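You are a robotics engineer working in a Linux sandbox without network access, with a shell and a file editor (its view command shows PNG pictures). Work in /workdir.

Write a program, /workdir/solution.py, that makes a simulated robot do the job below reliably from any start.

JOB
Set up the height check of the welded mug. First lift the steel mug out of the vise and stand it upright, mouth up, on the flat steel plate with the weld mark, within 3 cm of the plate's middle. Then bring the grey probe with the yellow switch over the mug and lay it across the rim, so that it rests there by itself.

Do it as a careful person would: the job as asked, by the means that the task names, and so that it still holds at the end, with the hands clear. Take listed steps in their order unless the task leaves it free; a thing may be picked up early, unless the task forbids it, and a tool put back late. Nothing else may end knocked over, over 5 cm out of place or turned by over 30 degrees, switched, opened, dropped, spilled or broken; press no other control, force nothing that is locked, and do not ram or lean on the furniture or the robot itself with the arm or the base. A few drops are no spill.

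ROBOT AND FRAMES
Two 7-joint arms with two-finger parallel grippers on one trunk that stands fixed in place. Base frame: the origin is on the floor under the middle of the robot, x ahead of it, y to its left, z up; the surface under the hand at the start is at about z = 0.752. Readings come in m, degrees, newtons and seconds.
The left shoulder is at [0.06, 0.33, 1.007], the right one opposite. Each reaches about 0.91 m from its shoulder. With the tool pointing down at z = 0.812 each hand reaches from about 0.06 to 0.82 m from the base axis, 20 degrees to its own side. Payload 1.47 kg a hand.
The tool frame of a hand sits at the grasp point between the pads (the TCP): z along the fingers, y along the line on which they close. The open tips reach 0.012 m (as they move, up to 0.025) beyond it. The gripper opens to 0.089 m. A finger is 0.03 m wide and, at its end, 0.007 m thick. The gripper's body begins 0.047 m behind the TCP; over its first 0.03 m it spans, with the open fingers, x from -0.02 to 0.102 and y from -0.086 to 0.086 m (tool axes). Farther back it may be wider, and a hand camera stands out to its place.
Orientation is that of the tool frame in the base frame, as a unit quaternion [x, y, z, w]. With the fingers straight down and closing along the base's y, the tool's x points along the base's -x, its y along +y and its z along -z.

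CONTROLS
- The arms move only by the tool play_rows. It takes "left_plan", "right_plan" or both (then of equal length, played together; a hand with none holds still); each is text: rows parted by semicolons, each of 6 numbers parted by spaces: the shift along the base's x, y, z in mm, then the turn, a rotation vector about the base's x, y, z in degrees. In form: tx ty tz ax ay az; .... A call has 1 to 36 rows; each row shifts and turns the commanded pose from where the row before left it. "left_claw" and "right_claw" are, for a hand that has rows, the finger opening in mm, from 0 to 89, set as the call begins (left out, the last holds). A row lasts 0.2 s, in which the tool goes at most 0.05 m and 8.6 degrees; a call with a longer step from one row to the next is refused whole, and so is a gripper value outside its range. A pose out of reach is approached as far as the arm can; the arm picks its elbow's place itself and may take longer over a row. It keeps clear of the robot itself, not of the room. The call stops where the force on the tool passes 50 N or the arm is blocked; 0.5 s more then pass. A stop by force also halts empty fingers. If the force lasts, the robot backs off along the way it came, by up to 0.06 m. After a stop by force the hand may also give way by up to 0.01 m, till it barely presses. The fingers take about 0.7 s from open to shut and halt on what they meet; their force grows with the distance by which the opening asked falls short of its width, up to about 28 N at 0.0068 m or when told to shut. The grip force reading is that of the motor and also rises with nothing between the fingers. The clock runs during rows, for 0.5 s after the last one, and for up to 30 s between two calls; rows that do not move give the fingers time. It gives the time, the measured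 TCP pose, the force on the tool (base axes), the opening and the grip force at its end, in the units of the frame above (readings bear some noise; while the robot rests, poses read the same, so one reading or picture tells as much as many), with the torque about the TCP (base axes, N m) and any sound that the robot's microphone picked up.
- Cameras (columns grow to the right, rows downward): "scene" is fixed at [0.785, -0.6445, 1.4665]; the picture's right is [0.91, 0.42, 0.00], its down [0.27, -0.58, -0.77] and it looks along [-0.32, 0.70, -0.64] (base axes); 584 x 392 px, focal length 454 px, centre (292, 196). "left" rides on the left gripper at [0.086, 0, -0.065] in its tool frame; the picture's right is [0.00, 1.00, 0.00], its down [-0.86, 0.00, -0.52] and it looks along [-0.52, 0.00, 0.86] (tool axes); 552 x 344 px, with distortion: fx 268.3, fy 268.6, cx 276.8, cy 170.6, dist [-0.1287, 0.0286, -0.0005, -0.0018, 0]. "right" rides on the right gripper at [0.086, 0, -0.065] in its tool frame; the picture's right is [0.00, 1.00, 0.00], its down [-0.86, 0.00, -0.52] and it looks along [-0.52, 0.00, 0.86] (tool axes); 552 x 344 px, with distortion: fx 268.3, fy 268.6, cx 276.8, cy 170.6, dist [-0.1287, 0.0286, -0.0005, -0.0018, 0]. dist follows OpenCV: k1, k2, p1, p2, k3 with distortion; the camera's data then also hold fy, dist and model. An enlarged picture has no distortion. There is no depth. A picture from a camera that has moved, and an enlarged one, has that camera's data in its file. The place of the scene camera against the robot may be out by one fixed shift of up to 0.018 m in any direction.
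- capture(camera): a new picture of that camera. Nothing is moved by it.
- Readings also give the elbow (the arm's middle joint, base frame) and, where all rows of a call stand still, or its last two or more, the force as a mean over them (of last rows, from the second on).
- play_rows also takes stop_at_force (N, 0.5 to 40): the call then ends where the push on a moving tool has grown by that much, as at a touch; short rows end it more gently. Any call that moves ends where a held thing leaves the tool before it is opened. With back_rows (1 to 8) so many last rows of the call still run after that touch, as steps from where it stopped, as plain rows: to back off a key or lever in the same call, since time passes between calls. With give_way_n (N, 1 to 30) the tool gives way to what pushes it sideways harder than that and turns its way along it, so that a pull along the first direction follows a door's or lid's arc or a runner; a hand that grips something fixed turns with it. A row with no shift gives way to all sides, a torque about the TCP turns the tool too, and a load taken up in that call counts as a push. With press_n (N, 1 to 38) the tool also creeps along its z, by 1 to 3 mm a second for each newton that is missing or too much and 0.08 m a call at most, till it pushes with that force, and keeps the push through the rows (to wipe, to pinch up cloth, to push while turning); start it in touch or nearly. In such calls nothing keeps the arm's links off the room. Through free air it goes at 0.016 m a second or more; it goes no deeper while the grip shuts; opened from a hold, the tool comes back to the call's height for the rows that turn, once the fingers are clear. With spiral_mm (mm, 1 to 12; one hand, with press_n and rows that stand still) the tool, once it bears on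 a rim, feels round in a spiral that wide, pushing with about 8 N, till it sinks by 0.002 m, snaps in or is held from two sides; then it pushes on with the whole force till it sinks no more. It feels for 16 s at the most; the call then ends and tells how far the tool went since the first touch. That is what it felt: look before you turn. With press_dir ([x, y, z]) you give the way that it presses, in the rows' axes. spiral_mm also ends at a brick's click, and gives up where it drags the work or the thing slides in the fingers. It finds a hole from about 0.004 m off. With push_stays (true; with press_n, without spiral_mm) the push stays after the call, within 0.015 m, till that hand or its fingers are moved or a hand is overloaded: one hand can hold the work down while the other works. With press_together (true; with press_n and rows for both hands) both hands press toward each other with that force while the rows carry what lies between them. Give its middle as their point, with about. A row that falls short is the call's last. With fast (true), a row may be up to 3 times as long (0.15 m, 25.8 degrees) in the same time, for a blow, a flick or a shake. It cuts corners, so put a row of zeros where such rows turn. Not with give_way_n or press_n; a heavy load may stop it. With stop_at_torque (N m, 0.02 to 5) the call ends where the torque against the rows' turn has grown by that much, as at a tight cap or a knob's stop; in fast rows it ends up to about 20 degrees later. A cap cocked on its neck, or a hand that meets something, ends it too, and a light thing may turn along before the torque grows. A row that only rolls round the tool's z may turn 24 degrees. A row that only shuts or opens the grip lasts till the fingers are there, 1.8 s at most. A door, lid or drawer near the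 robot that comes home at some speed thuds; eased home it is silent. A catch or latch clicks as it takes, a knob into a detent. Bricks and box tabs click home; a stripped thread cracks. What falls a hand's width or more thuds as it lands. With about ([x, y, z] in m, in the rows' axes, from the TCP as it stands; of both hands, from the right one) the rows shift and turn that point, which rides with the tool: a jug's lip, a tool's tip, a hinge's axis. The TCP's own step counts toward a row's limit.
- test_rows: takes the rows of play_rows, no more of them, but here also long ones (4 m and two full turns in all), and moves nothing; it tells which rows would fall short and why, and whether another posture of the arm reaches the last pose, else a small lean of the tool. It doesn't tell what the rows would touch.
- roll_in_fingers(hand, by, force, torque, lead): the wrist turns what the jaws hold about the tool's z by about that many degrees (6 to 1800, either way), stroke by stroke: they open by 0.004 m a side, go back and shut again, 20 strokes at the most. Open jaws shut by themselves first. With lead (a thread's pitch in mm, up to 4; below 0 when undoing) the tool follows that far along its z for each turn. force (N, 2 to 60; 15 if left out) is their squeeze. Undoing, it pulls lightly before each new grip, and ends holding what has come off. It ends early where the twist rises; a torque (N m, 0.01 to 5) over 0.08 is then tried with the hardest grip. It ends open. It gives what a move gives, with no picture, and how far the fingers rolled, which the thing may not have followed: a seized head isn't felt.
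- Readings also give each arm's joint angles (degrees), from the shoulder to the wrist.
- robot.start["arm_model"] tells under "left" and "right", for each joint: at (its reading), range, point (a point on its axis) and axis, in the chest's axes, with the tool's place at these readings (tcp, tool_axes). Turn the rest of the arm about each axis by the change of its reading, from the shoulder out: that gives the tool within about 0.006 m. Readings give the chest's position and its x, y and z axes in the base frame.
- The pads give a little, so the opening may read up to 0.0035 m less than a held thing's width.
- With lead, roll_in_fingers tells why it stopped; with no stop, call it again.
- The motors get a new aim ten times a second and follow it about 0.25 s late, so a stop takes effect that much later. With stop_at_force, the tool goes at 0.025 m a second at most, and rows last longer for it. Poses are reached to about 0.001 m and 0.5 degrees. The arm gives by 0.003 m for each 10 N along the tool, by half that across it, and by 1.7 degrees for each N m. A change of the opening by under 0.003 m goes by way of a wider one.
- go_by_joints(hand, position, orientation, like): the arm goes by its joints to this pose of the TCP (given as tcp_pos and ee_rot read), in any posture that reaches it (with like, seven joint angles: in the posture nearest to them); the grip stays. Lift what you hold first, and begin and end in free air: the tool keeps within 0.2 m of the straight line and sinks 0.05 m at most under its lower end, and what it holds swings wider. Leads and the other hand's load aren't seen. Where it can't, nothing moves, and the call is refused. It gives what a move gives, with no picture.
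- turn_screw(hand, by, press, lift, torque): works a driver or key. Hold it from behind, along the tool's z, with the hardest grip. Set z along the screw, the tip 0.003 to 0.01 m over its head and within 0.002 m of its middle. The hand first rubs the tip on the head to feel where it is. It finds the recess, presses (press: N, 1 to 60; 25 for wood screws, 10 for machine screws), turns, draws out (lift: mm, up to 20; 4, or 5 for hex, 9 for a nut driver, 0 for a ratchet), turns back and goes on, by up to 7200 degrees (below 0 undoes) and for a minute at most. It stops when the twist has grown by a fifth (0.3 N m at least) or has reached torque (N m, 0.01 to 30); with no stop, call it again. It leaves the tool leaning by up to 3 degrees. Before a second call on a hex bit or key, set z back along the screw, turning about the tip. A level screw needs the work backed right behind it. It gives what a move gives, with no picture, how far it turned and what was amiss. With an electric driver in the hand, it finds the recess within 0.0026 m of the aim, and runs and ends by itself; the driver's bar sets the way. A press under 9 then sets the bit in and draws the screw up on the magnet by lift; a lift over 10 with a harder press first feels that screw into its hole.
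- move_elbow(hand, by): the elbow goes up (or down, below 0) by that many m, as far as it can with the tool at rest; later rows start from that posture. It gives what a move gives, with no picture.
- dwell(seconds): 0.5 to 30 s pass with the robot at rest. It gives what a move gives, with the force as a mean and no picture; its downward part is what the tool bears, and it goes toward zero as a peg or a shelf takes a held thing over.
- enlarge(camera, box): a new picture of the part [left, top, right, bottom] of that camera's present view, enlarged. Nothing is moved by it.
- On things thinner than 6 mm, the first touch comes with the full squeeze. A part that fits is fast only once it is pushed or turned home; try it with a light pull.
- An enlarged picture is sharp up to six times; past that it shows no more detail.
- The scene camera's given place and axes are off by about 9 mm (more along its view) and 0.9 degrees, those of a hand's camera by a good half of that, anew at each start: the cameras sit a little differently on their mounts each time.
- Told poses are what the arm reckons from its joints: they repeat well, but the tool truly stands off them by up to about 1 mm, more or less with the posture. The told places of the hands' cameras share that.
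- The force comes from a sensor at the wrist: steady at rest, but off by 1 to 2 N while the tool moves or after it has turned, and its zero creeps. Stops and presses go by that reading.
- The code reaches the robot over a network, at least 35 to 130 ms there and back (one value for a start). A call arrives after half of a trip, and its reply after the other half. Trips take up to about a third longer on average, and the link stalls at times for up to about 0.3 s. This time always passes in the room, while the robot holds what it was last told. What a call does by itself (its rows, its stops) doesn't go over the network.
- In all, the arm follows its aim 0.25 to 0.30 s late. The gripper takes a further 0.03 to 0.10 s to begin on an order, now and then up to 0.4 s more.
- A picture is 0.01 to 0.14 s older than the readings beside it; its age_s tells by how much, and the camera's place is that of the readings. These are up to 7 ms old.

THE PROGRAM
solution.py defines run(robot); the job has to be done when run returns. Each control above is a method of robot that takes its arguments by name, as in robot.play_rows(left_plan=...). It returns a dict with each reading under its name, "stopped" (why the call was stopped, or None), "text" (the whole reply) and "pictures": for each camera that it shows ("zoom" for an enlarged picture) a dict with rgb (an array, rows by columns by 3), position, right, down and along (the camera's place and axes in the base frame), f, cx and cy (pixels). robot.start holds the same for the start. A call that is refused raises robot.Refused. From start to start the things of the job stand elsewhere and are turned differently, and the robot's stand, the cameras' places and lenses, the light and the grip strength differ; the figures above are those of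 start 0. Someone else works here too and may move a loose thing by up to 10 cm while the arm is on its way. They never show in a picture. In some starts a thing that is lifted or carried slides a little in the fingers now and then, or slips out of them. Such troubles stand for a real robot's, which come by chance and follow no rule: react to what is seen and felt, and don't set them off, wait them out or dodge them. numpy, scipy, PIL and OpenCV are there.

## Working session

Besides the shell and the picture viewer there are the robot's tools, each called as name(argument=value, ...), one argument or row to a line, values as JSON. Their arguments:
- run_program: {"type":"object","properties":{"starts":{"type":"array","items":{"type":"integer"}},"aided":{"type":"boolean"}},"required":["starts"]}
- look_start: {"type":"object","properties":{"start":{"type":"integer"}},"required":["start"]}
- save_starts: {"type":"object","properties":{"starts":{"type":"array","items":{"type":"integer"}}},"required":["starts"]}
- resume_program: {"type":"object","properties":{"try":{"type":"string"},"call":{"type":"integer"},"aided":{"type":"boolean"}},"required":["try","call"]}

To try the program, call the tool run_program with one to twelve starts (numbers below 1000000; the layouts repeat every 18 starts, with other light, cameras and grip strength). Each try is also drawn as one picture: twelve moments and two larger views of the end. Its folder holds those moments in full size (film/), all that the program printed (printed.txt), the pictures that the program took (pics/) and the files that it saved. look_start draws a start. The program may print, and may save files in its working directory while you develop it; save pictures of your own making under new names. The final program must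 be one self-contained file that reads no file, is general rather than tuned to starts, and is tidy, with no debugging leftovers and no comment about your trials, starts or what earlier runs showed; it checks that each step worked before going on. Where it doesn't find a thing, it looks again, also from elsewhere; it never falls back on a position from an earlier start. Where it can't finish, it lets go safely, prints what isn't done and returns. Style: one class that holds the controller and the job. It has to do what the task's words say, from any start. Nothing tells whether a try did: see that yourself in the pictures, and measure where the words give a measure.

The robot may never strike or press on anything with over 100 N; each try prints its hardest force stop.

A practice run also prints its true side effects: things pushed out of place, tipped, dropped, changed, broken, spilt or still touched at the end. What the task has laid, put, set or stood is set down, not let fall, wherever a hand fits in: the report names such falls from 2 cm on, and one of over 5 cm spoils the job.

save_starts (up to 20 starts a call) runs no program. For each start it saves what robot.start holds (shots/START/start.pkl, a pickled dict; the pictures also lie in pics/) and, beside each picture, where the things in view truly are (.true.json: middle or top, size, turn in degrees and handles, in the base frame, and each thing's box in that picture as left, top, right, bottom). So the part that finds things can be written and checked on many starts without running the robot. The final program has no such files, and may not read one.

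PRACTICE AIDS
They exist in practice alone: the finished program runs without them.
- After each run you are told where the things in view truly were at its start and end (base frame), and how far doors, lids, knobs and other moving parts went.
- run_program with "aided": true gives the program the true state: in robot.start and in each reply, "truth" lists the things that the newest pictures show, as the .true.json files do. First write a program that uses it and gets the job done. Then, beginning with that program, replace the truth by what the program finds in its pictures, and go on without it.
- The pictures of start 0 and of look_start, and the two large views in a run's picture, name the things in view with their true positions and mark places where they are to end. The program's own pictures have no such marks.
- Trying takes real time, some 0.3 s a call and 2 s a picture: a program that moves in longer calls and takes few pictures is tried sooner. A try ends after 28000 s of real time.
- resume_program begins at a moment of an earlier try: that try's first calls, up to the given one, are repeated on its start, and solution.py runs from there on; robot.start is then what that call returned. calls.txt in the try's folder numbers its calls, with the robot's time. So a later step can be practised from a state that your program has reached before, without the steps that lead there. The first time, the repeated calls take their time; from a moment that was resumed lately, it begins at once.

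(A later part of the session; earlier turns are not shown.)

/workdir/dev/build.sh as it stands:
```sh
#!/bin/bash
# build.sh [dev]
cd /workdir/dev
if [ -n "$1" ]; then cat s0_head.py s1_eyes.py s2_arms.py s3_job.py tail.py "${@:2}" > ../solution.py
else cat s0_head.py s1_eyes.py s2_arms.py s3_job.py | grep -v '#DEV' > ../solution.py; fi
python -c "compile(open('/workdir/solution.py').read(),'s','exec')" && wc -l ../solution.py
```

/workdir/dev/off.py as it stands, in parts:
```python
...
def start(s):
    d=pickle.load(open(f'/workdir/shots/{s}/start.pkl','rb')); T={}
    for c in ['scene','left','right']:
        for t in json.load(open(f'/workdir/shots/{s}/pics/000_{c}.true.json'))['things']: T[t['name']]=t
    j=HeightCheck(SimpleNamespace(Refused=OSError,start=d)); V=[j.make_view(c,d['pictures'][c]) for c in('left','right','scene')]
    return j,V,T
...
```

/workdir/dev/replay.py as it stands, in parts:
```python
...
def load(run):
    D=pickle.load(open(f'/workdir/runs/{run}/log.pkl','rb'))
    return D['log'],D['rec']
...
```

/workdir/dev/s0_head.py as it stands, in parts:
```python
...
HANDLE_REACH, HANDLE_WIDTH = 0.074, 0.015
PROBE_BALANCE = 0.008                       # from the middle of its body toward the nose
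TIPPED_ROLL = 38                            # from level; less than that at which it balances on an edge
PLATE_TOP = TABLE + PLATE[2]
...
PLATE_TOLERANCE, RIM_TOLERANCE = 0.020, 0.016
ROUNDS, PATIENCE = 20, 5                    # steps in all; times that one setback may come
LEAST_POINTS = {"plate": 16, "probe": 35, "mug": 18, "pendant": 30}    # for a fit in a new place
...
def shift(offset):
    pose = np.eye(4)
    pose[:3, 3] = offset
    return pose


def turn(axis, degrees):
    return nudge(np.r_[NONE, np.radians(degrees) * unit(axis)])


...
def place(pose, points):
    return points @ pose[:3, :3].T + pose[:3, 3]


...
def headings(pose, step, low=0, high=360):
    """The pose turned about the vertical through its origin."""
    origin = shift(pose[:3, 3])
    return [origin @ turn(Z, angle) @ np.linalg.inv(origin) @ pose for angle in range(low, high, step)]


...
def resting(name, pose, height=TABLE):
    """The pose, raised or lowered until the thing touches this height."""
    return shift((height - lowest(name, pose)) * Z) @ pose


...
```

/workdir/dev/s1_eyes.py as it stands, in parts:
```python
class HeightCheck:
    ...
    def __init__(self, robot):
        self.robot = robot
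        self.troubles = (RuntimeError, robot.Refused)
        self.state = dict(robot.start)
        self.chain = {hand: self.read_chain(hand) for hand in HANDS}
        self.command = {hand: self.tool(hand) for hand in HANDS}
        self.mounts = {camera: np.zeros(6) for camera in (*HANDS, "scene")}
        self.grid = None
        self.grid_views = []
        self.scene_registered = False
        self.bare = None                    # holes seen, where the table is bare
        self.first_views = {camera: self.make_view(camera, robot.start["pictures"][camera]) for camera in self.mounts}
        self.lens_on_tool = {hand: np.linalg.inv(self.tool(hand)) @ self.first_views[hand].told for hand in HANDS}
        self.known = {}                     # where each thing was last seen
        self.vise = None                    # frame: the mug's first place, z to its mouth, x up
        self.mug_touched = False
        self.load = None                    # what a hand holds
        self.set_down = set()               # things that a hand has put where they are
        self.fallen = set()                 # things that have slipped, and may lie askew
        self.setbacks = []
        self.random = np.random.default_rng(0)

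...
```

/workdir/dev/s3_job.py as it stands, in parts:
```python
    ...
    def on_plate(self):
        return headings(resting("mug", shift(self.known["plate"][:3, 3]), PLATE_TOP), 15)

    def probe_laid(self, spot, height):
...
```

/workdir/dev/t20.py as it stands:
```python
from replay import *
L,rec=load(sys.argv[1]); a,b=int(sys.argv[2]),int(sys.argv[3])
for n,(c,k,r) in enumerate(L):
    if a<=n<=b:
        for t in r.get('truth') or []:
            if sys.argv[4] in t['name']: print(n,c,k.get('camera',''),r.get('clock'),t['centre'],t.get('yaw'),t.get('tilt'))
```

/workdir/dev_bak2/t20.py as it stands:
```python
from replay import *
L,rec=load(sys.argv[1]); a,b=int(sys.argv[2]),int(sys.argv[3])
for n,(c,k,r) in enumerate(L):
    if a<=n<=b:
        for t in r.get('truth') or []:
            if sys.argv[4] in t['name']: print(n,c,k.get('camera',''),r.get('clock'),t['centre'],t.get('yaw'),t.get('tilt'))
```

View /workdir/runs/024_start109/film.png

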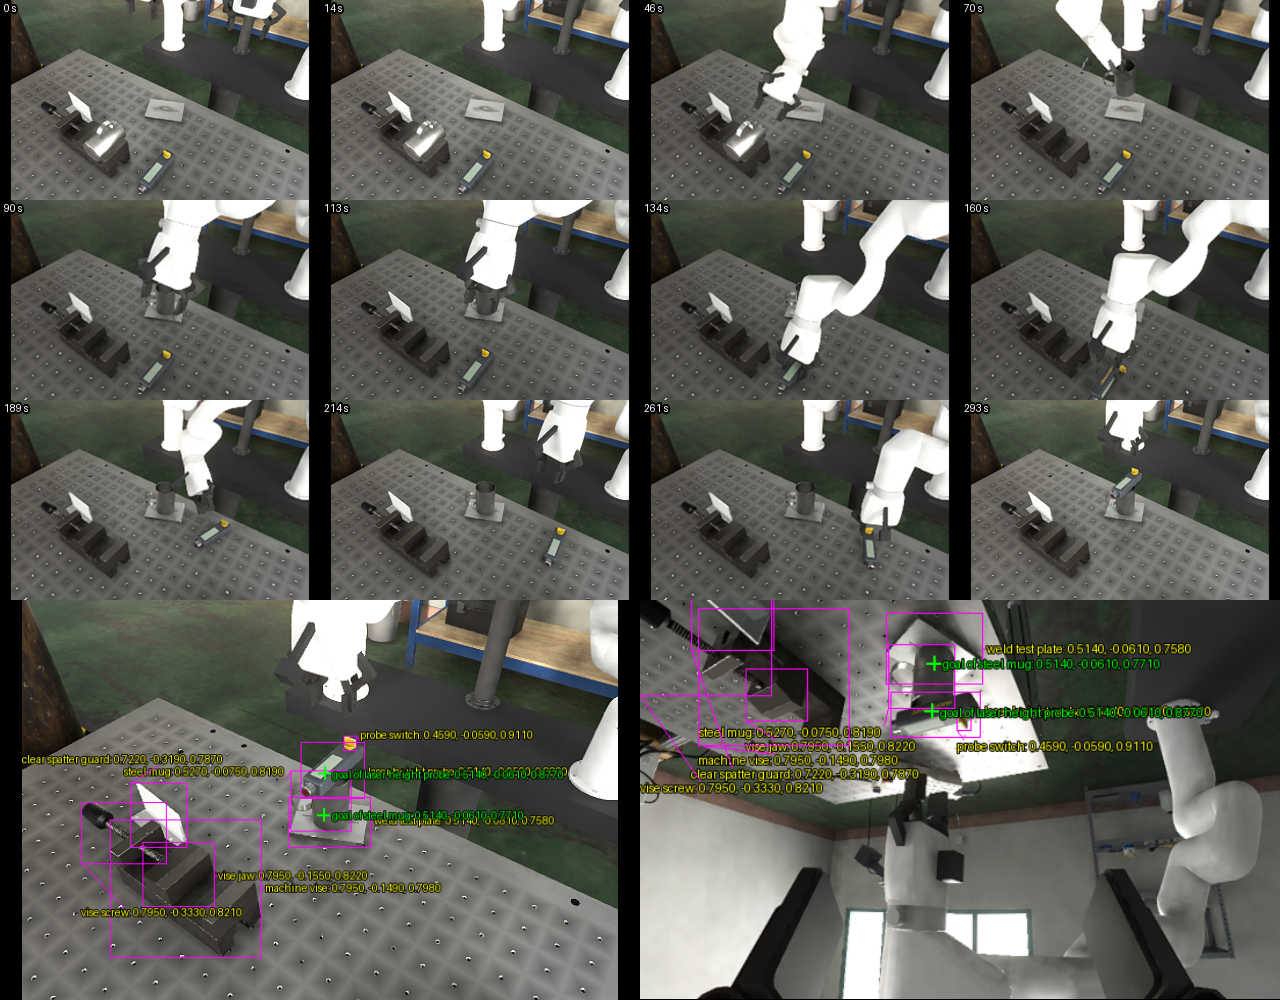

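run_program(
  starts=[117,118,119,120,121,122,123,124,125],
)

```text
start 117: the program ran to its end; ended at 128 s after 93 calls; force stops 0; side effects: none; picture: runs/025_start117/film.png
truly, at the start (base frame, m): steel mug middle [0.686, -0.089, 0.856], turned 90.0 degrees; weld test plate middle [0.412, 0.035, 0.758], turned 41.0 degrees; laser height probe middle [0.646, 0.07, 0.767], turned 0.0 degrees
truly, at the end (base frame, m): steel mug middle [0.428, 0.049, 0.819], turned 44.0 degrees; weld test plate middle [0.412, 0.035, 0.758], turned 41.0 degrees; laser height probe middle [0.414, 0.035, 0.889], turned 1.0 degrees; probe switch middle [0.358, 0.034, 0.911], turned to 0.0 degrees (shut 0.0, open 60.0); pendant enabling button middle [0.655, 0.245, 0.796], slid to -0.0 (shut 0.0, open 0.003); vise jaw middle [0.695, -0.155, 0.822], slid to 0.0 (shut -0.07, open 0.036); pendant stop button middle [0.71, 0.221, 0.836], slid to 0.0 (shut 0.0, open 0.006); machine vise middle [0.695, -0.149, 0.798], turned -90.0 degrees; RUN key middle [0.638, 0.334, 0.812], slid to -0.0 (shut 0.0, open 0.002); HOLD key middle [0.621, 0.356, 0.812], slid to -0.0 (shut 0.0, open 0.002)
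truly, parts that move: CLEAR key slides from 0 (shut) to 2 (open) mm: -0 at the start, -0 to -0 on the way, -0 at the end; GAS key slides from 0 (shut) to 2 (open) mm: -0 at the start, -0 to -0 on the way, -0 at the end; HOLD key slides from 0 (shut) to 2 (open) mm: -0 at the start, -0 to -0 on the way, -0 at the end; vise jaw slides from -70 (shut) to 36 (open) mm: 0 at the start, 0 to 0 on the way, 0 at the end; probe switch turns from 0 (shut) to 60 (open) degrees: 0 at the start, 0 to 0 on the way, 0 at the end; vise screw turns from 0 (shut) to 360 (open) degrees: 0 at the start, 0 to 0 on the way, 0 at the end; pendant stop button slides from 0 (shut) to 6 (open) mm: 0 at the start, 0 to 0 on the way, 0 at the end; pendant enabling button slides from 0 (shut) to 3 (open) mm: -0 at the start, -0 to -0 on the way, -0 at the end
The mug stands on the plate and the probe lies across its rim.

start 118: the program ran to its end; ended at 131 s after 96 calls; force stops 0; side effects: none; picture: runs/025_start118/film.png
truly, at the start (base frame, m): steel mug middle [0.786, -0.089, 0.856], turned 90.0 degrees; weld test plate middle [0.477, 0.077, 0.758], turned -54.0 degrees; laser height probe middle [0.746, 0.07, 0.767], turned 0.0 degrees; probe switch middle [0.69, 0.07, 0.789], turned to 0.0 degrees (shut 0.0, open 60.0)
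truly, at the end (base frame, m): steel mug middle [0.491, 0.062, 0.819], turned -46.0 degrees; weld test plate middle [0.477, 0.077, 0.758], turned -54.0 degrees; laser height probe middle [0.478, 0.078, 0.889], turned 0.0 degrees; probe switch middle [0.423, 0.079, 0.911], turned to 0.0 degrees (shut 0.0, open 60.0); pendant enabling button middle [0.755, 0.245, 0.796], slid to -0.0 (shut 0.0, open 0.003); pendant stop button middle [0.81, 0.221, 0.836], slid to 0.0 (shut 0.0, open 0.006); RUN key middle [0.738, 0.334, 0.812], slid to -0.0 (shut 0.0, open 0.002); HOLD key middle [0.721, 0.356, 0.812], slid to -0.0 (shut 0.0, open 0.002)
truly, parts that move: probe switch turns from 0 (shut) to 60 (open) degrees: 0 at the start, 0 to 0 on the way, 0 at the end; vise jaw slides from -70 (shut) to 36 (open) mm: 0 at the start, 0 to 0 on the way, 0 at the end; vise screw turns from 0 (shut) to 360 (open) degrees: 0 at the start, 0 to 0 on the way, 0 at the end; pendant stop button slides from 0 (shut) to 6 (open) mm: 0 at the start, 0 to 0 on the way, 0 at the end; pendant enabling button slides from 0 (shut) to 3 (open) mm: -0 at the start, -0 to -0 on the way, -0 at the end; RUN key slides from 0 (shut) to 2 (open) mm: -0 at the start, -0 to -0 on the way, -0 at the end; pendant mode switch turns from 0 (shut) to 60 (open) degrees: 0 at the start, 0 to 0 on the way, 0 at the end; SPEED key slides from 0 (shut) to 2 (open) mm: -0 at the start, -0 to -0 on the way, -0 at the end
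The mug stands on the plate and the probe lies across its rim.

start 119: the program ran to its end; ended at 151 s after 128 calls; force stops 0; side effects: none; picture: runs/025_start119/film.png
truly, at the start (base frame, m): steel mug middle [0.786, -0.039, 0.856], turned 90.0 degrees; weld test plate middle [0.543, -0.033, 0.758], turned -106.0 degrees; laser height probe middle [0.745, 0.12, 0.767], turned 0.0 degrees
truly, at the end (base frame, m): steel mug middle [0.549, -0.052, 0.819], turned -76.0 degrees; weld test plate middle [0.543, -0.033, 0.758], turned -106.0 degrees; laser height probe middle [0.545, -0.034, 0.889], turned -30.0 degrees; probe switch middle [0.497, -0.006, 0.911], turned to 0.0 degrees (shut 0.0, open 60.0); vise jaw middle [0.795, -0.105, 0.822], slid to 0.0 (shut -0.07, open 0.036); machine vise middle [0.795, -0.099, 0.798], turned -90.0 degrees; clear spatter guard middle [0.722, -0.269, 0.787], turned -96.0 degrees; vise screw middle [0.795, -0.283, 0.821], turned to 0.0 degrees (shut 0.0, open 360.0)
truly, parts that move: vise jaw slides from -70 (shut) to 36 (open) mm: 0 at the start, 0 to 0 on the way, 0 at the end; probe switch turns from 0 (shut) to 60 (open) degrees: 0 at the start, 0 to 0 on the way, 0 at the end; vise screw turns from 0 (shut) to 360 (open) degrees: 0 at the start, 0 to 0 on the way, 0 at the end; pendant stop button slides from 0 (shut) to 6 (open) mm: 0 at the start, 0 to 0 on the way, 0 at the end; pendant enabling button slides from 0 (shut) to 3 (open) mm: -0 at the start, -0 to -0 on the way, -0 at the end; RUN key slides from 0 (shut) to 2 (open) mm: -0 at the start, -0 to -0 on the way, -0 at the end; pendant mode switch turns from 0 (shut) to 60 (open) degrees: 0 at the start, 0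 to 0 on the way, 0 at the end; SPEED key slides from 0 (shut) to 2 (open) mm: -0 at the start, -0 to -0 on the way, -0 at the end
Setback: the probe slipped out of the fingers.
The mug stands on the plate and the probe lies across its rim.

start 120: the program ran to its end; ended at 133 s after 96 calls; force stops 0; side effects: none; picture: runs/025_start120/film.png
truly, at the start (base frame, m): steel mug middle [0.786, -0.089, 0.856], turned 90.0 degrees; weld test plate middle [0.494, -0.211, 0.758], turned 134.0 degrees; laser height probe middle [0.745, 0.07, 0.767], turned 0.0 degrees; probe switch middle [0.69, 0.07, 0.789], turned to 0.0 degrees (shut 0.0, open 60.0)
truly, at the end (base frame, m): steel mug middle [0.51, -0.214, 0.819], turned -15.0 degrees; weld test plate middle [0.494, -0.211, 0.758], turned 134.0 degrees; laser height probe middle [0.492, -0.211, 0.889], turned -45.0 degrees; probe switch middle [0.453, -0.172, 0.911], turned to 0.0 degrees (shut 0.0, open 60.0); clear spatter guard middle [0.722, -0.319, 0.787], turned -96.0 degrees; vise jaw middle [0.795, -0.155, 0.822], slid to 0.0 (shut -0.07, open 0.036); machine vise middle [0.795, -0.149, 0.798], turned -90.0 degrees; vise screw middle [0.795, -0.333, 0.821], turned to 0.0 degrees (shut 0.0, open 360.0)
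truly, parts that move: probe switch turns from 0 (shut) to 60 (open) degrees: 0 at the start, 0 to 0 on the way, 0 at the end; vise jaw slides from -70 (shut) to 36 (open) mm: 0 at the start, 0 to 0 on the way, 0 at the end; vise screw turns from 0 (shut) to 360 (open) degrees: 0 at the start, 0 to 0 on the way, 0 at the end; pendant stop button slides from 0 (shut) to 6 (open) mm: 0 at the start, 0 to 0 on the way, 0 at the end; pendant enabling button slides from 0 (shut) to 3 (open) mm: -0 at the start, -0 to -0 on the way, -0 at the end; RUN key slides from 0 (shut) to 2 (open) mm: -0 at the start, -0 to -0 on the way, -0 at the end; pendant mode switch turns from 0 (shut) to 60 (open) degrees: 0 at the start, 0 to 0 on the way, 0 at the end; SPEED key slides from 0 (shut) to 2 (open) mm: -0 at the start, -0 to -0 on the way, -0 at the end
The mug stands on the plate and the probe lies across its rim.

start 121: the program ran to its end; ended at 127 s after 96 calls; force stops 0; side effects: none; picture: runs/025_start121/film.png
truly, at the start (base frame, m): steel mug middle [0.786, -0.039, 0.856], turned 90.0 degrees; weld test plate middle [0.487, -0.251, 0.758], turned -145.0 degrees; laser height probe middle [0.745, 0.12, 0.767], turned 0.0 degrees
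truly, at the end (base frame, m): steel mug middle [0.505, -0.244, 0.819], turned 29.0 degrees; weld test plate middle [0.487, -0.251, 0.758], turned -145.0 degrees; laser height probe middle [0.489, -0.253, 0.889], turned -44.0 degrees; probe switch middle [0.449, -0.215, 0.911], turned to 0.0 degrees (shut 0.0, open 60.0); clear spatter guard middle [0.722, -0.269, 0.787], turned -96.0 degrees; vise screw middle [0.795, -0.283, 0.821], turned to 0.0 degrees (shut 0.0, open 360.0); vise jaw middle [0.795, -0.105, 0.822], slid to 0.0 (shut -0.07, open 0.036); machine vise middle [0.795, -0.099, 0.798], turned -90.0 degrees
truly, parts that move: vise jaw slides from -70 (shut) to 36 (open) mm: 0 at the start, 0 to 0 on the way, 0 at the end; probe switch turns from 0 (shut) to 60 (open) degrees: 0 at the start, 0 to 0 on the way, 0 at the end; vise screw turns from 0 (shut) to 360 (open) degrees: 0 at the start, 0 to 0 on the way, 0 at the end; pendant stop button slides from 0 (shut) to 6 (open) mm: 0 at the start, 0 to 0 on the way, 0 at the end; pendant enabling button slides from 0 (shut) to 3 (open) mm: -0 at the start, -0 to -0 on the way, -0 at the end; RUN key slides from 0 (shut) to 2 (open) mm: -0 at the start, -0 to -0 on the way, -0 at the end; pendant mode switch turns from 0 (shut) to 60 (open) degrees: 0 at the start, 0 to 0 on the way, 0 at the end; SPEED key slides from 0 (shut) to 2 (open) mm: -0 at the start, -0 to -0 on the way, -0 at the end
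The mug stands on the plate and the probe lies across its rim.

start 122: the program ran to its end; ended at 130 s after 97 calls; force stops 0; side effects: none; picture: runs/025_start122/film.png
truly, at the start (base frame, m): steel mug middle [0.736, 0.061, 0.856], turned 90.0 degrees; weld test plate middle [0.526, -0.176, 0.758], turned 111.0 degrees; laser height probe middle [0.696, 0.22, 0.767], turned 0.0 degrees; probe switch middle [0.64, 0.22, 0.789], turned to 0.0 degrees (shut 0.0, open 60.0); clear spatter guard middle [0.672, -0.169, 0.787], turned -96.0 degrees
truly, at the end (base frame, m): steel mug middle [0.542, -0.189, 0.819], turned -45.0 degrees; weld test plate middle [0.526, -0.176, 0.758], turned 111.0 degrees; laser height probe middle [0.528, -0.174, 0.889], turned -45.0 degrees; probe switch middle [0.489, -0.135, 0.911], turned to 0.0 degrees (shut 0.0, open 60.0); clear spatter guard middle [0.672, -0.169, 0.787], turned -96.0 degrees; vise screw middle [0.745, -0.183, 0.821], turned to 0.0 degrees (shut 0.0, open 360.0); vise jaw middle [0.745, -0.005, 0.822], slid to 0.0 (shut -0.07, open 0.036); machine vise middle [0.745, 0.001, 0.798], turned -90.0 degrees
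truly, parts that move: probe switch turns from 0 (shut) to 60 (open) degrees: 0 at the start, 0 to 0 on the way, 0 at the end; vise jaw slides from -70 (shut) to 36 (open) mm: 0 at the start, 0 to 0 on the way, 0 at the end; vise screw turns from 0 (shut) to 360 (open) degrees: 0 at the start, 0 to 0 on the way, 0 at the end; pendant stop button slides from 0 (shut) to 6 (open) mm: 0 at the start, 0 to 0 on the way, 0 at the end; pendant enabling button slides from 0 (shut) to 3 (open) mm: -0 at the start, -0 to -0 on the way, -0 at the end; RUN key slides from 0 (shut) to 2 (open) mm: -0 at the start, -0 to -0 on the way, -0 at the end; pendant mode switch turns from 0 (shut) to 60 (open) degrees: 0 at the start, 0 to 0 on the way, 0 at the end; SPEED key slides from 0 (shut) to 2 (open) mm: -0 at the start, -0 to -0 on the way, -0 at the end
The mug stands on the plate and the probe lies across its rim.

start 123: the program ran to its end; ended at 129 s after 95 calls; force stops 0; side effects: none; picture: runs/025_start123/film.png
truly, at the start (base frame, m): steel mug middle [0.786, -0.039, 0.856], turned 90.0 degrees; weld test plate middle [0.471, -0.096, 0.758], turned -147.0 degrees; laser height probe middle [0.745, 0.12, 0.767], turned 0.0 degrees
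truly, at the end (base frame, m): steel mug middle [0.489, -0.102, 0.819], turned -15.0 degrees; weld test plate middle [0.471, -0.096, 0.758], turned -147.0 degrees; laser height probe middle [0.472, -0.096, 0.889], turned 0.0 degrees; probe switch middle [0.416, -0.096, 0.911], turned to 0.0 degrees (shut 0.0, open 60.0); clear spatter guard middle [0.722, -0.269, 0.787], turned -96.0 degrees; vise jaw middle [0.795, -0.105, 0.822], slid to 0.0 (shut -0.07, open 0.036); machine vise middle [0.795, -0.099, 0.798], turned -90.0 degrees
truly, parts that move: vise jaw slides from -70 (shut) to 36 (open) mm: 0 at the start, 0 to 0 on the way, 0 at the end; probe switch turns from 0 (shut) to 60 (open) degrees: 0 at the start, 0 to 0 on the way, 0 at the end; vise screw turns from 0 (shut) to 360 (open) degrees: 0 at the start, 0 to 0 on the way, 0 at the end; pendant stop button slides from 0 (shut) to 6 (open) mm: 0 at the start, 0 to 0 on the way, 0 at the end; pendant enabling button slides from 0 (shut) to 3 (open) mm: -0 at the start, -0 to -0 on the way, -0 at the end; RUN key slides from 0 (shut) to 2 (open) mm: -0 at the start, -0 to -0 on the way, -0 at the end; pendant mode switch turns from 0 (shut) to 60 (open) degrees: 0 at the start, 0 to 0 on the way, 0 at the end; SPEED key slides from 0 (shut) to 2 (open) mm: -0 at the start, -0 to -0 on the way, -0 at the end
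The mug stands on the plate and the probe lies across its rim.

start 124: the program ran to its end; ended at 122 s after 95 calls; force stops 0; side effects: none; picture: runs/025_start124/film.png
truly, at the start (base frame, m): steel mug middle [0.786, -0.039, 0.856], turned 90.0 degrees; weld test plate middle [0.598, -0.136, 0.758], turned -109.0 degrees; laser height probe middle [0.745, 0.12, 0.767], turned 0.0 degrees
truly, at the end (base frame, m): steel mug middle [0.604, -0.152, 0.819], turned -75.0 degrees; weld test plate middle [0.598, -0.136, 0.758], turned -109.0 degrees; laser height probe middle [0.599, -0.135, 0.889], turned -30.0 degrees; probe switch middle [0.551, -0.107, 0.911], turned to 0.0 degrees (shut 0.0, open 60.0); vise jaw middle [0.795, -0.105, 0.822], slid to 0.0 (shut -0.07, open 0.036); clear spatter guard middle [0.722, -0.269, 0.787], turned -96.0 degrees; machine vise middle [0.795, -0.099, 0.798], turned -90.0 degrees; vise screw middle [0.795, -0.283, 0.821], turned to 0.0 degrees (shut 0.0, open 360.0)
truly, parts that move: vise jaw slides from -70 (shut) to 36 (open) mm: 0 at the start, 0 to 0 on the way, 0 at the end; probe switch turns from 0 (shut) to 60 (open) degrees: 0 at the start, 0 to 0 on the way, 0 at the end; vise screw turns from 0 (shut) to 360 (open) degrees: 0 at the start, 0 to 0 on the way, 0 at the end; pendant stop button slides from 0 (shut) to 6 (open) mm: 0 at the start, 0 to 0 on the way, 0 at the end; pendant enabling button slides from 0 (shut) to 3 (open) mm: -0 at the start, -0 to -0 on the way, -0 at the end; RUN key slides from 0 (shut) to 2 (open) mm: -0 at the start, -0 to -0 on the way, -0 at the end; pendant mode switch turns from 0 (shut) to 60 (open) degrees: 0 at the start, 0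 to 0 on the way, 0 at the end; SPEED key slides from 0 (shut) to 2 (open) mm: -0 at the start, -0 to -0 on the way, -0 at the end
The mug stands on the plate and the probe lies across its rim.

start 125: the program ran to its end; ended at 129 s after 92 calls; force stops 0; side effects: none; picture: runs/025_start125/film.png
truly, at the start (base frame, m): steel mug middle [0.786, -0.089, 0.856], turned 90.0 degrees; weld test plate middle [0.524, -0.222, 0.758], turned -168.0 degrees; laser height probe middle [0.746, 0.07, 0.767], turned 0.0 degrees; probe switch middle [0.69, 0.07, 0.789], turned to 0.0 degrees (shut 0.0, open 60.0)
truly, at the end (base frame, m): steel mug middle [0.535, -0.205, 0.819], turned 59.0 degrees; weld test plate middle [0.524, -0.222, 0.758], turned -168.0 degrees; laser height probe middle [0.526, -0.222, 0.889], turned -44.0 degrees; probe switch middle [0.486, -0.184, 0.911], turned to 0.0 degrees (shut 0.0, open 60.0); clear spatter guard middle [0.722, -0.319, 0.787], turned -96.0 degrees; vise jaw middle [0.795, -0.155, 0.822], slid to 0.0 (shut -0.07, open 0.036); vise screw middle [0.795, -0.333, 0.821], turned to 0.0 degrees (shut 0.0, open 360.0); machine vise middle [0.795, -0.149, 0.798], turned -90.0 degrees
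truly, parts that move: probe switch turns from 0 (shut) to 60 (open) degrees: 0 at the start, 0 to 0 on the way, 0 at the end; vise jaw slides from -70 (shut) to 36 (open) mm: 0 at the start, 0 to 0 on the way, 0 at the end; vise screw turns from 0 (shut) to 360 (open) degrees: 0 at the start, 0 to 0 on the way, 0 at the end; pendant stop button slides from 0 (shut) to 6 (open) mm: 0 at the start, 0 to 0 on the way, 0 at the end; pendant enabling button slides from 0 (shut) to 3 (open) mm: -0 at the start, -0 to -0 on the way, -0 at the end; RUN key slides from 0 (shut) to 2 (open) mm: -0 at the start, -0 to -0 on the way, -0 at the end; pendant mode switch turns from 0 (shut) to 60 (open) degrees: 0 at the start, 0 to 0 on the way, 0 at the end; SPEED key slides from 0 (shut) to 2 (open) mm: -0 at the start, -0 to -0 on the way, -0 at the end
The mug stands on the plate and the probe lies across its rim.
```

```bash
cd /workdir/dev; cat > t27.py <<'E'
import pickle,glob,numpy as np
for f in sorted(glob.glob('/workdir/runs/*/log.pkl')):
    try: L=pickle.load(open(f,'rb'))['log']
    except Exception: continue
    last={}; out=[]
    for n,(c,k,r) in enumerate(L):
        held=any(0.015<r.get(h+'_finger_gap',0.089)<0.075 and r.get(h+'_grasp_force',0)>10 for h in('left','right')) if 'left_finger_gap' in r else None
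        for t in r.get('truth') or []:
            nm=t['name']
            if nm in('weld test plate','clear spatter guard','teach pendant'):
                p=np.array(t['centre'])
                if nm in last and np.linalg.norm(p-last[nm])>0.008: out.append((n,c,nm[-6:],(1000*(p-last[nm])).round().tolist()))
                last[nm]=p
    if out: print(f.split('/')[-2],out)
E
python t27.py
```

```text
013_start1 [(64, 'play_rows', ' plate', [10.0, 11.0, 0.0]), (65, 'play_rows', ' plate', [26.0, 31.0, 0.0])]
```

```bash
cd /workdir/dev; python - <<'E'
def edit(p,*pairs):
    s=open(p).read()
    for a,b in pairs:
        assert s.count(a)==1,(p,a,s.count(a))
        s=s.replace(a,b)
    open(p,'w').write(s)
edit('s0_head.py',
('''PROBE_BALANCE = 0.008 ''','''MUG_MIDDLE = 0.006                          # of the whole mug, from its axis toward the handle
PROBE_BALANCE = 0.008 '''),
('ROUNDS, PATIENCE = 20, 5 ','ROUNDS, PATIENCE = 24, 7 '))
edit('s1_eyes.py',('(RuntimeError, robot.Refused)','(RuntimeError, ValueError, robot.Refused)'))
edit('s3_job.py',
('''        return headings(resting("mug", shift(self.known["plate"][:3, 3]), PLATE_TOP), 15)
''','''        middle = resting("mug", shift(self.known["plate"][:3, 3]), PLATE_TOP)
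        return [pose @ shift(-MUG_MIDDLE * X) for pose in headings(middle, 15)]
'''))
E
cp ../solution.py /workdir/dev/solution_v1_18of18.py
cat > stale.py <<'E'


_B7 = HeightCheck
class HeightCheck(_B7):
    """dev only: makes what is known of the base stale, as if it had been moved"""
    def carry(s, goals):
        return _B7.carry(s, goals)
    def put(s, goals, base):
        done = vars(s).setdefault('staled', set())
        if base and base not in done:
            done.add(base)
            r = np.random.default_rng(int(s.robot.start['pictures']['scene']['rgb'].astype(int).sum()) % 100000 + len(done))
            a, d = r.uniform(0, 360), r.uniform(0.06, 0.10); off = shift(place(turn(Z, a), d * X))
            print('STALE', base, round(a), round(d, 3))
            for name in (['plate'] if base == 'plate' else ['plate', 'mug']):
                s.known[name] = off @ s.known[name] @ turn(Z, r.uniform(-35, 35))
        return _B7.put(s, goals, base)
E
./build.sh dev stale.py
```

```text
1361 ../solution.py
```

run_program(
  starts=[2,5,12,16,7],
  aided=true,
)

```text
start 2: the program ran to its end; ended at 175 s after 146 calls; force stops 0; side effects: none; picture: runs/026_start2/film.png
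truly, at the start (base frame, m): steel mug middle [0.786, -0.089, 0.856], turned 90.0 degrees; weld test plate middle [0.516, 0.005, 0.758], turned 57.0 degrees; laser height probe middle [0.746, 0.07, 0.767], turned 0.0 degrees
truly, at the end (base frame, m): steel mug middle [0.513, -0.005, 0.819], turned -120.0 degrees; weld test plate middle [0.516, 0.005, 0.758], turned 57.0 degrees; laser height probe middle [0.523, 0.013, 0.889], turned 15.0 degrees; probe switch middle [0.469, -0.002, 0.911], turned to 0.0 degrees (shut 0.0, open 60.0); vise jaw middle [0.795, -0.155, 0.822], slid to 0.0 (shut -0.07, open 0.036); machine vise middle [0.795, -0.149, 0.798], turned -90.0 degrees; pendant enabling button middle [0.755, 0.245, 0.796], slid to -0.0 (shut 0.0, open 0.003); pendant stop button middle [0.81, 0.221, 0.836], slid to 0.0 (shut 0.0, open 0.006)
truly, parts that move: vise jaw slides from -70 (shut) to 36 (open) mm: 0 at the start, 0 to 0 on the way, 0 at the end; probe switch turns from 0 (shut) to 60 (open) degrees: 0 at the start, 0 to 0 on the way, 0 at the end; vise screw turns from 0 (shut) to 360 (open) degrees: 0 at the start, 0 to 0 on the way, 0 at the end; pendant stop button slides from 0 (shut) to 6 (open) mm: 0 at the start, 0 to 0 on the way, 0 at the end; pendant enabling button slides from 0 (shut) to 3 (open) mm: -0 at the start, -0 to -0 on the way, -0 at the end; RUN key slides from 0 (shut) to 2 (open) mm: -0 at the start, -0 to -0 on the way, -0 at the end; pendant mode switch turns from 0 (shut) to 60 (open) degrees: 0 at the start, 0 to 0 on the way, 0 at the end; SPEED key slides from 0 (shut) to 2 (open) mm: -0 at the start, -0 to -0 on the way, -0 at the end
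STALE plate 294 0.089
STALE mug 38 0.061
Setback: the mug is no longer in the middle of the plate.
The mug stands on the plate and the probe lies across its rim.

start 5: the program ran to its end; ended at 519 s after 567 calls; force stops 0; side effects: none; picture: runs/026_start5/film.png
truly, at the start (base frame, m): steel mug middle [0.654, 0.528, 0.856], turned 135.0 degrees; weld test plate middle [0.479, 0.247, 0.758], turned -45.0 degrees; laser height probe middle [0.513, 0.612, 0.767], turned 45.0 degrees; probe switch middle [0.474, 0.573, 0.789], turned to 0.0 degrees (shut 0.0, open 60.0); pendant stop button middle [0.452, 0.765, 0.836], slid to 0.0 (shut 0.0, open 0.006); pendant enabling button middle [0.396, 0.742, 0.796], slid to -0.0 (shut 0.0, open 0.003); vise jaw middle [0.707, 0.488, 0.822], slid to 0.0 (shut -0.07, open 0.036); RUN key middle [0.321, 0.794, 0.812], slid to -0.0 (shut 0.0, open 0.002); HOLD key middle [0.293, 0.797, 0.812], slid to -0.0 (shut 0.0, open 0.002); machine vise middle [0.703, 0.492, 0.798], turned -45.0 degrees; GAS key middle [0.265, 0.801, 0.812], slid to -0.0 (shut 0.0, open 0.002); SPEED key middle [0.325, 0.822, 0.812], slid to -0.0 (shut 0.0, open 0.002); REC key middle [0.297, 0.826, 0.812], slid to -0.0 (shut 0.0, open 0.002); CLEAR key middle [0.236, 0.804, 0.812], slid to -0.0 (shut 0.0, open 0.002); DEL key middle [0.268, 0.829, 0.812], slid to -0.0 (shut 0.0, open 0.002)
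truly, at the end (base frame, m): steel mug middle [0.14, 0.467, 0.028], turned 95.0 degrees; weld test plate middle [0.479, 0.247, 0.758], turned -45.0 degrees; laser height probe middle [0.512, 0.609, 0.767], turned 46.0 degrees
truly, parts that move: probe switch turns from 0 (shut) to 60 (open) degrees: 0 at the start, 0 to 0 on the way, 0 at the end; pendant stop button slides from 0 (shut) to 6 (open) mm: 0 at the start, 0 to 0 on the way, 0 at the end; pendant enabling button slides from 0 (shut) to 3 (open) mm: -0 at the start, -0 to -0 on the way, -0 at the end; vise jaw slides from -70 (shut) to 36 (open) mm: 0 at the start, 0 to 0 on the way, 0 at the end; RUN key slides from 0 (shut) to 2 (open) mm: -0 at the start, -0 to -0 on the way, -0 at the end; HOLD key slides from 0 (shut) to 2 (open) mm: -0 at the start, -0 to -0 on the way, -0 at the end; GAS key slides from 0 (shut) to 2 (open) mm: -0 at the start, -0 to -0 on the way, -0 at the end; SPEED key slides from 0 (shut) to 2 (open) mm: -0 at the start, -0 to -0 on the way, -0 at the end
STALE plate 112 0.095
STALE mug 159 0.063
Setback: the mug is no longer in the middle of the plate.
Setback: the mug is not in sight.
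Setback: the mug is not in sight.
Setback: the mug is not in sight.
Setback: the mug is not in sight.
Setback: the mug is not in sight.
Setback: the mug is not in sight.
Setback: the mug is not in sight.
Not done: stand the mug on the plate; lay the probe across its rim.

start 12: the program ran to its end; ended at 181 s after 149 calls; force stops 0; side effects: none; picture: runs/026_start12/film.png
truly, at the start (base frame, m): steel mug middle [0.786, -0.089, 0.856], turned 90.0 degrees; weld test plate middle [0.494, -0.211, 0.758], turned 134.0 degrees; laser height probe middle [0.746, 0.07, 0.767], turned 0.0 degrees
truly, at the end (base frame, m): steel mug middle [0.501, -0.219, 0.819], turned -21.0 degrees; weld test plate middle [0.494, -0.211, 0.758], turned 134.0 degrees; laser height probe middle [0.484, -0.213, 0.889], turned -45.0 degrees; probe switch middle [0.445, -0.174, 0.911], turned to 0.0 degrees (shut 0.0, open 60.0); clear spatter guard middle [0.722, -0.319, 0.787], turned -96.0 degrees; vise jaw middle [0.795, -0.155, 0.822], slid to 0.0 (shut -0.07, open 0.036); machine vise middle [0.795, -0.149, 0.798], turned -90.0 degrees; vise screw middle [0.795, -0.333, 0.821], turned to 0.0 degrees (shut 0.0, open 360.0)
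truly, parts that move: vise jaw slides from -70 (shut) to 36 (open) mm: 0 at the start, 0 to 0 on the way, 0 at the end; probe switch turns from 0 (shut) to 60 (open) degrees: 0 at the start, 0 to 0 on the way, 0 at the end; vise screw turns from 0 (shut) to 360 (open) degrees: 0 at the start, 0 to 0 on the way, 0 at the end; pendant stop button slides from 0 (shut) to 6 (open) mm: 0 at the start, 0 to 0 on the way, 0 at the end; pendant enabling button slides from 0 (shut) to 3 (open) mm: -0 at the start, -0 to -0 on the way, -0 at the end; RUN key slides from 0 (shut) to 2 (open) mm: -0 at the start, -0 to -0 on the way, -0 at the end; pendant mode switch turns from 0 (shut) to 60 (open) degrees: 0 at the start, 0 to 0 on the way, 0 at the end; SPEED key slides from 0 (shut) to 2 (open) mm: -0 at the start, -0 to -0 on the way, -0 at the end
STALE plate 240 0.097
STALE mug 159 0.092
Setback: the mug is no longer in the middle of the plate.
The mug stands on the plate and the probe lies across its rim.

start 16: the program ran to its end; ended at 273 s after 218 calls; force stops 0; side effects: none; picture: runs/026_start16/film.png
truly, at the start (base frame, m): steel mug middle [0.786, -0.039, 0.856], turned 90.0 degrees; weld test plate middle [0.598, -0.136, 0.758], turned -109.0 degrees; laser height probe middle [0.746, 0.12, 0.767], turned 0.0 degrees; probe switch middle [0.69, 0.12, 0.789], turned to 0.0 degrees (shut 0.0, open 60.0); pendant enabling button middle [0.755, 0.295, 0.796], slid to -0.0 (shut 0.0, open 0.003)
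truly, at the end (base frame, m): steel mug middle [0.596, -0.15, 0.819], turned -101.0 degrees; weld test plate middle [0.598, -0.136, 0.758], turned -109.0 degrees; laser height probe middle [0.601, -0.131, 0.889], turned 0.0 degrees; probe switch middle [0.545, -0.13, 0.911], turned to 0.0 degrees (shut 0.0, open 60.0); vise jaw middle [0.795, -0.105, 0.822], slid to 0.0 (shut -0.07, open 0.036); clear spatter guard middle [0.722, -0.269, 0.787], turned -96.0 degrees; machine vise middle [0.795, -0.099, 0.798], turned -90.0 degrees; vise screw middle [0.795, -0.283, 0.821], turned to 0.0 degrees (shut 0.0, open 360.0)
truly, parts that move: probe switch turns from 0 (shut) to 60 (open) degrees: 0 at the start, 0 to 0.4 on the way, 0 at the end; pendant enabling button slides from 0 (shut) to 3 (open) mm: -0 at the start, -0 to -0 on the way, -0 at the end; vise jaw slides from -70 (shut) to 36 (open) mm: 0 at the start, 0 to 0 on the way, 0 at the end; vise screw turns from 0 (shut) to 360 (open) degrees: 0 at the start, 0 to 0 on the way, 0 at the end; pendant stop button slides from 0 (shut) to 6 (open) mm: 0 at the start, 0 to 0 on the way, 0 at the end; RUN key slides from 0 (shut) to 2 (open) mm: -0 at the start, -0 to -0 on the way, -0 at the end; pendant mode switch turns from 0 (shut) to 60 (open) degrees: 0 at the start, 0 to 0 on the way, 0 at the end; SPEED key slides from 0 (shut) to 2 (open) mm: -0 at the start, -0 to -0 on the way, -0 at the end
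STALE plate 168 0.085
STALE mug 257 0.095
Setback: the mug is no longer in the middle of the plate.
The mug stands on the plate and the probe lies across its rim.

start 7: the program ran to its end; ended at 235 s after 195 calls; force stops 0; side effects: none; picture: runs/026_start7/film.png
truly, at the start (base frame, m): steel mug middle [0.686, 0.011, 0.856], turned 90.0 degrees; weld test plate middle [0.45, -0.216, 0.758], turned 155.0 degrees; laser height probe middle [0.646, 0.17, 0.767], turned 0.0 degrees; probe switch middle [0.59, 0.17, 0.789], turned to 0.0 degrees (shut 0.0, open 60.0); clear spatter guard middle [0.622, -0.219, 0.787], turned -96.0 degrees
truly, at the end (base frame, m): steel mug middle [0.438, -0.213, 0.819], turned 164.0 degrees; weld test plate middle [0.45, -0.216, 0.758], turned 155.0 degrees; laser height probe middle [0.459, -0.218, 0.889], turned -59.0 degrees; probe switch middle [0.43, -0.17, 0.911], turned to 0.0 degrees (shut 0.0, open 60.0); clear spatter guard middle [0.622, -0.219, 0.787], turned -96.0 degrees; vise screw middle [0.695, -0.233, 0.821], turned to 0.0 degrees (shut 0.0, open 360.0); vise jaw middle [0.695, -0.055, 0.822], slid to 0.0 (shut -0.07, open 0.036); machine vise middle [0.695, -0.049, 0.798], turned -90.0 degrees
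truly, parts that move: probe switch turns from 0 (shut) to 60 (open) degrees: 0 at the start, 0 to 0 on the way, 0 at the end; vise jaw slides from -70 (shut) to 36 (open) mm: 0 at the start, 0 to 0 on the way, 0 at the end; vise screw turns from 0 (shut) to 360 (open) degrees: 0 at the start, 0 to 0 on the way, 0 at the end; pendant stop button slides from 0 (shut) to 6 (open) mm: 0 at the start, 0 to 0 on the way, 0 at the end; pendant enabling button slides from 0 (shut) to 3 (open) mm: -0 at the start, -0 to -0 on the way, -0 at the end; RUN key slides from 0 (shut) to 2 (open) mm: -0 at the start, -0 to -0 on the way, -0 at the end; pendant mode switch turns from 0 (shut) to 60 (open) degrees: 0 at the start, 0 to 0 on the way, 0 at the end; SPEED key slides from 0 (shut) to 2 (open) mm: -0 at the start, -0 to -0 on the way, -0 at the end
STALE plate 53 0.075
STALE mug 294 0.08
Setback: the mug is not where it was.
The mug stands on the plate and the probe lies across its rim.
```

View /workdir/runs/026_start5/film.png

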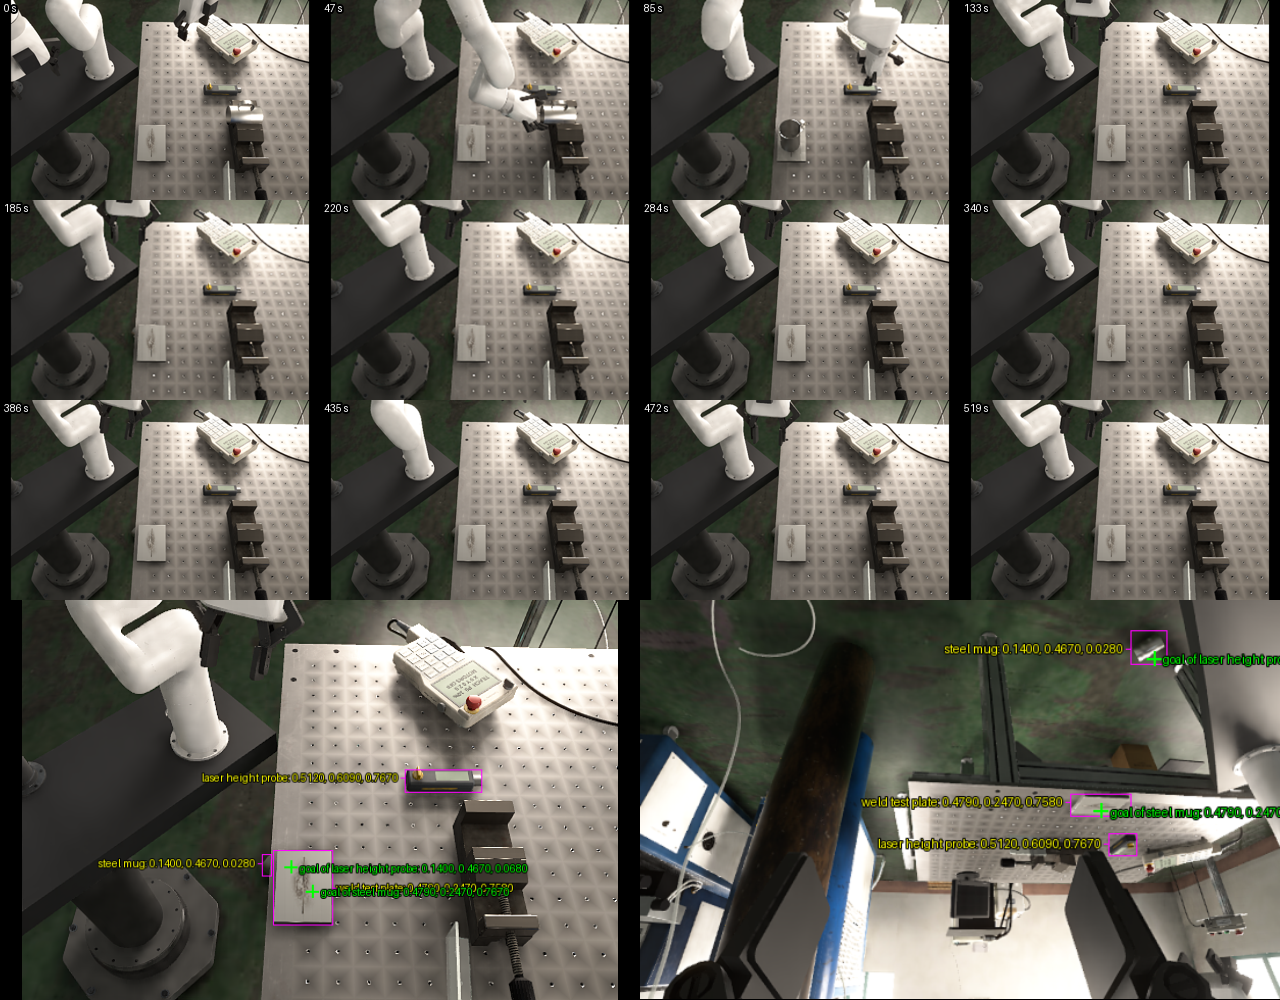

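```bash
cd /workdir; sed -n '/PLAN probe/,$p' runs/026_start5/long.txt | sed -n 12,50p | cut -c1-210; cd dev; python t20.py 026_start5 85 125 'steel mug' | awk '{k=$(NF-4)$(NF-3)$(NF-2)} k!=p{print} {p=k}'
```

```text
[77 89s/155] play left {} [0.5133, 0.6102, 0.8408] F [0.0, -0.2, 0.1] gap 0.0561 q [-32, 21, 0, 112, 0, 47, 13] 
[78 92s/158] play left {'stop_at_force': 5} [0.513, 0.611, 0.7802] F [0.0, 0.0, 0.2] gap 0.0561 q [-32, 27, 0, 114, 0, 39, 13] 
[79 93s/159] play left {'left_claw': 0} [0.513, 0.6109, 0.7803] F [0.3, -0.1, 0.4] gap 0.0399 q [-31, 27, 0, 114, 0, 39, 13] 
[80 97s/164] play left {} [0.5126, 0.6107, 0.9269] F [0.0, 0.1, -1.7] gap 0.0399 q [-31, 14, -1, 106, 0, 60, 13] 
[83 97s/167] FIT held probe 3 67/0.32@0 66/0.31@0 err [1, -1, 0] tilt 3 0
[84 102s/172] play left {} [0.4167, 0.2623, 0.9266] F [-0.2, 0.2, -1.5] gap 0.0399 q [-12, -18, 20, 140, 10, 58, 32] 
[87 102s/176] FIT held probe 3 76/0.34@0 75/0.34@0 err [0, 0, 1] tilt 1 1
[87 102s/176] FIT mug 3 47/0.32@0 46/0.32@0 8/0.07@51 8/0.08@31 8/0.07@92 err [20, -18, 0] tilt 1 0
[87 102s/176]    -> mug [-1, 0, 0]
[90 102s/180] FIT mug 3 49/0.34@0 49/0.34@0 48/0.33@0 8/0.08@34 7/0.06@92 err [-1, -1, -1] tilt 1 0
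[90 102s/181]    -> mug [0, 0, 0]
[90 102s/181] LETGO
[91 108s/188] play left {} [0.512, 0.6104, 0.8869] F [0.0, 0.0, -1.7] gap 0.0405 q [-32, 18, -1, 108, 4, 56, 10] 
[92 109s/189] play left {} [0.5121, 0.6103, 0.8864] F [0.0, -0.1, -1.4] gap 0.0399 q [-32, 18, -1, 108, 4, 56, 10] 
[93 114s/195] play left {'stop_at_force': 3} [0.5124, 0.6105, 0.7917] F [0.0, 0.2, -1.7] gap 0.0399 q [-31, 27, -2, 112, 5, 43, 8] stopped in row 4 (left hand): the force on the tool changed by as much
[94 115s/196] play left {'left_claw': np.float64(56.0)} [0.5126, 0.6106, 0.7918] F [-0.1, 0.2, -0.1] gap 0.0564 q [-31, 27, -2, 112, 5, 43, 8] 
[95 116s/197] play left {} [0.5115, 0.6155, 0.8718] F [-0.2, 0.4, -0.2] gap 0.0564 q [-31, 19, -2, 108, 5, 54, 9] 
[96 117s/198] play left {} [0.5108, 0.6183, 0.9214] F [-0.2, 0.2, -0.2] gap 0.0564 q [-31, 16, -3, 104, 4, 62, 9] 
[97 119s/199] play left {} [0.5111, 0.6186, 1.031] F [-0.1, 0.6, -0.3] gap 0.0564 q [-31, 13, -3, 90, 4, 79, 10] 
[103 119s/206] FIT plate 3 41/0.34@0 19/0.15@28 3/0.02@48 err [0, 1, -1] tilt 0 0
[103 119s/206]    -> plate [0, 0, 0]
[106 119s/210] FIT probe 3 112/0.31@0 112/0.31@0 111/0.31@0 45/0.13@18 43/0.15@10 err [1, 0, 0] tilt 2 0
[106 119s/210]    -> probe [1, 0, 0]
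[109 119s/215] FIT mug 3 13/0.12@0 8/0.07@125 8/0.08@114 8/0.08@114 8/0.07@114 err [310, -182, 871] tilt 85 90
[109 119s/215]    -> mug None
[109 119s/216] FIT seek mug 3 12/0.09@0 11/0.08@57 10/0.07@144 8/0.07@88 8/0.10@127 err [513, 51, 776] tilt 89 90
[112 119s/220] FIT mug 3 13/0.17@0 13/0.20@26 9/0.07@74 3/0.04@30 3/0.13@62 err [556, 17, 782] tilt 90 90
[112 119s/220]    -> mug None
[115 119s/223] FIT mug 3 11/0.09@0 10/0.10@71 10/0.07@28 9/0.07@121 9/0.07@71 err [591, 11, 790] tilt 111 90
[115 119s/223]    -> mug None
[117 119s/226] FIT mug 2 10/0.14@0 9/0.10@106 8/0.09@63 7/0.08@82 3/0.03@94 err [667, -134, 826] tilt 90 90
[117 119s/226]    -> mug None
[120 119s/229] FIT pendant 3 56/0.21@0 56/0.21@0 31/0.12@104 err [399.0, 825.0, 753.0] tilt 0 0
[120 119s/229]    -> pendant [399.0, 826.0, 752.0]
[121 132s/231] go_b left {} [0.3671, 0.2779, 1.1733] F [0.0, 0.2, 0.2] gap 0.0564 q [-3, -44, -2, 127, 21, 81, 124] 
[122 133s/232] go_b right {} [0.3694, -0.2779, 1.1744] F [-0.3, -0.4, 0.3] gap 0.0888 q [-4, -44, -2, 127, 21, 81, 124] 
[128 133s/239] FIT mug 3 18/0.12@0 13/0.08@130 12/0.10@115 12/0.08@115 11/0.08@83 err [309, -182, 871] tilt 85 90
[128 133s/239]    -> mug None
[128 133s/241] FIT seek mug 5 28/0.13@0 27/0.14@63 23/0.13@322 22/0.13@385 17/0.09@352 err [370, -256, 781] tilt 85 90
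85 enlarge scene None [0.478, 0.26, 0.819] 90.0 0
91 play_rows  108.0 [0.143, 0.457, 0.032] 94.0 90
92 play_rows  108.8 [0.14, 0.467, 0.028] 95.0 90
```

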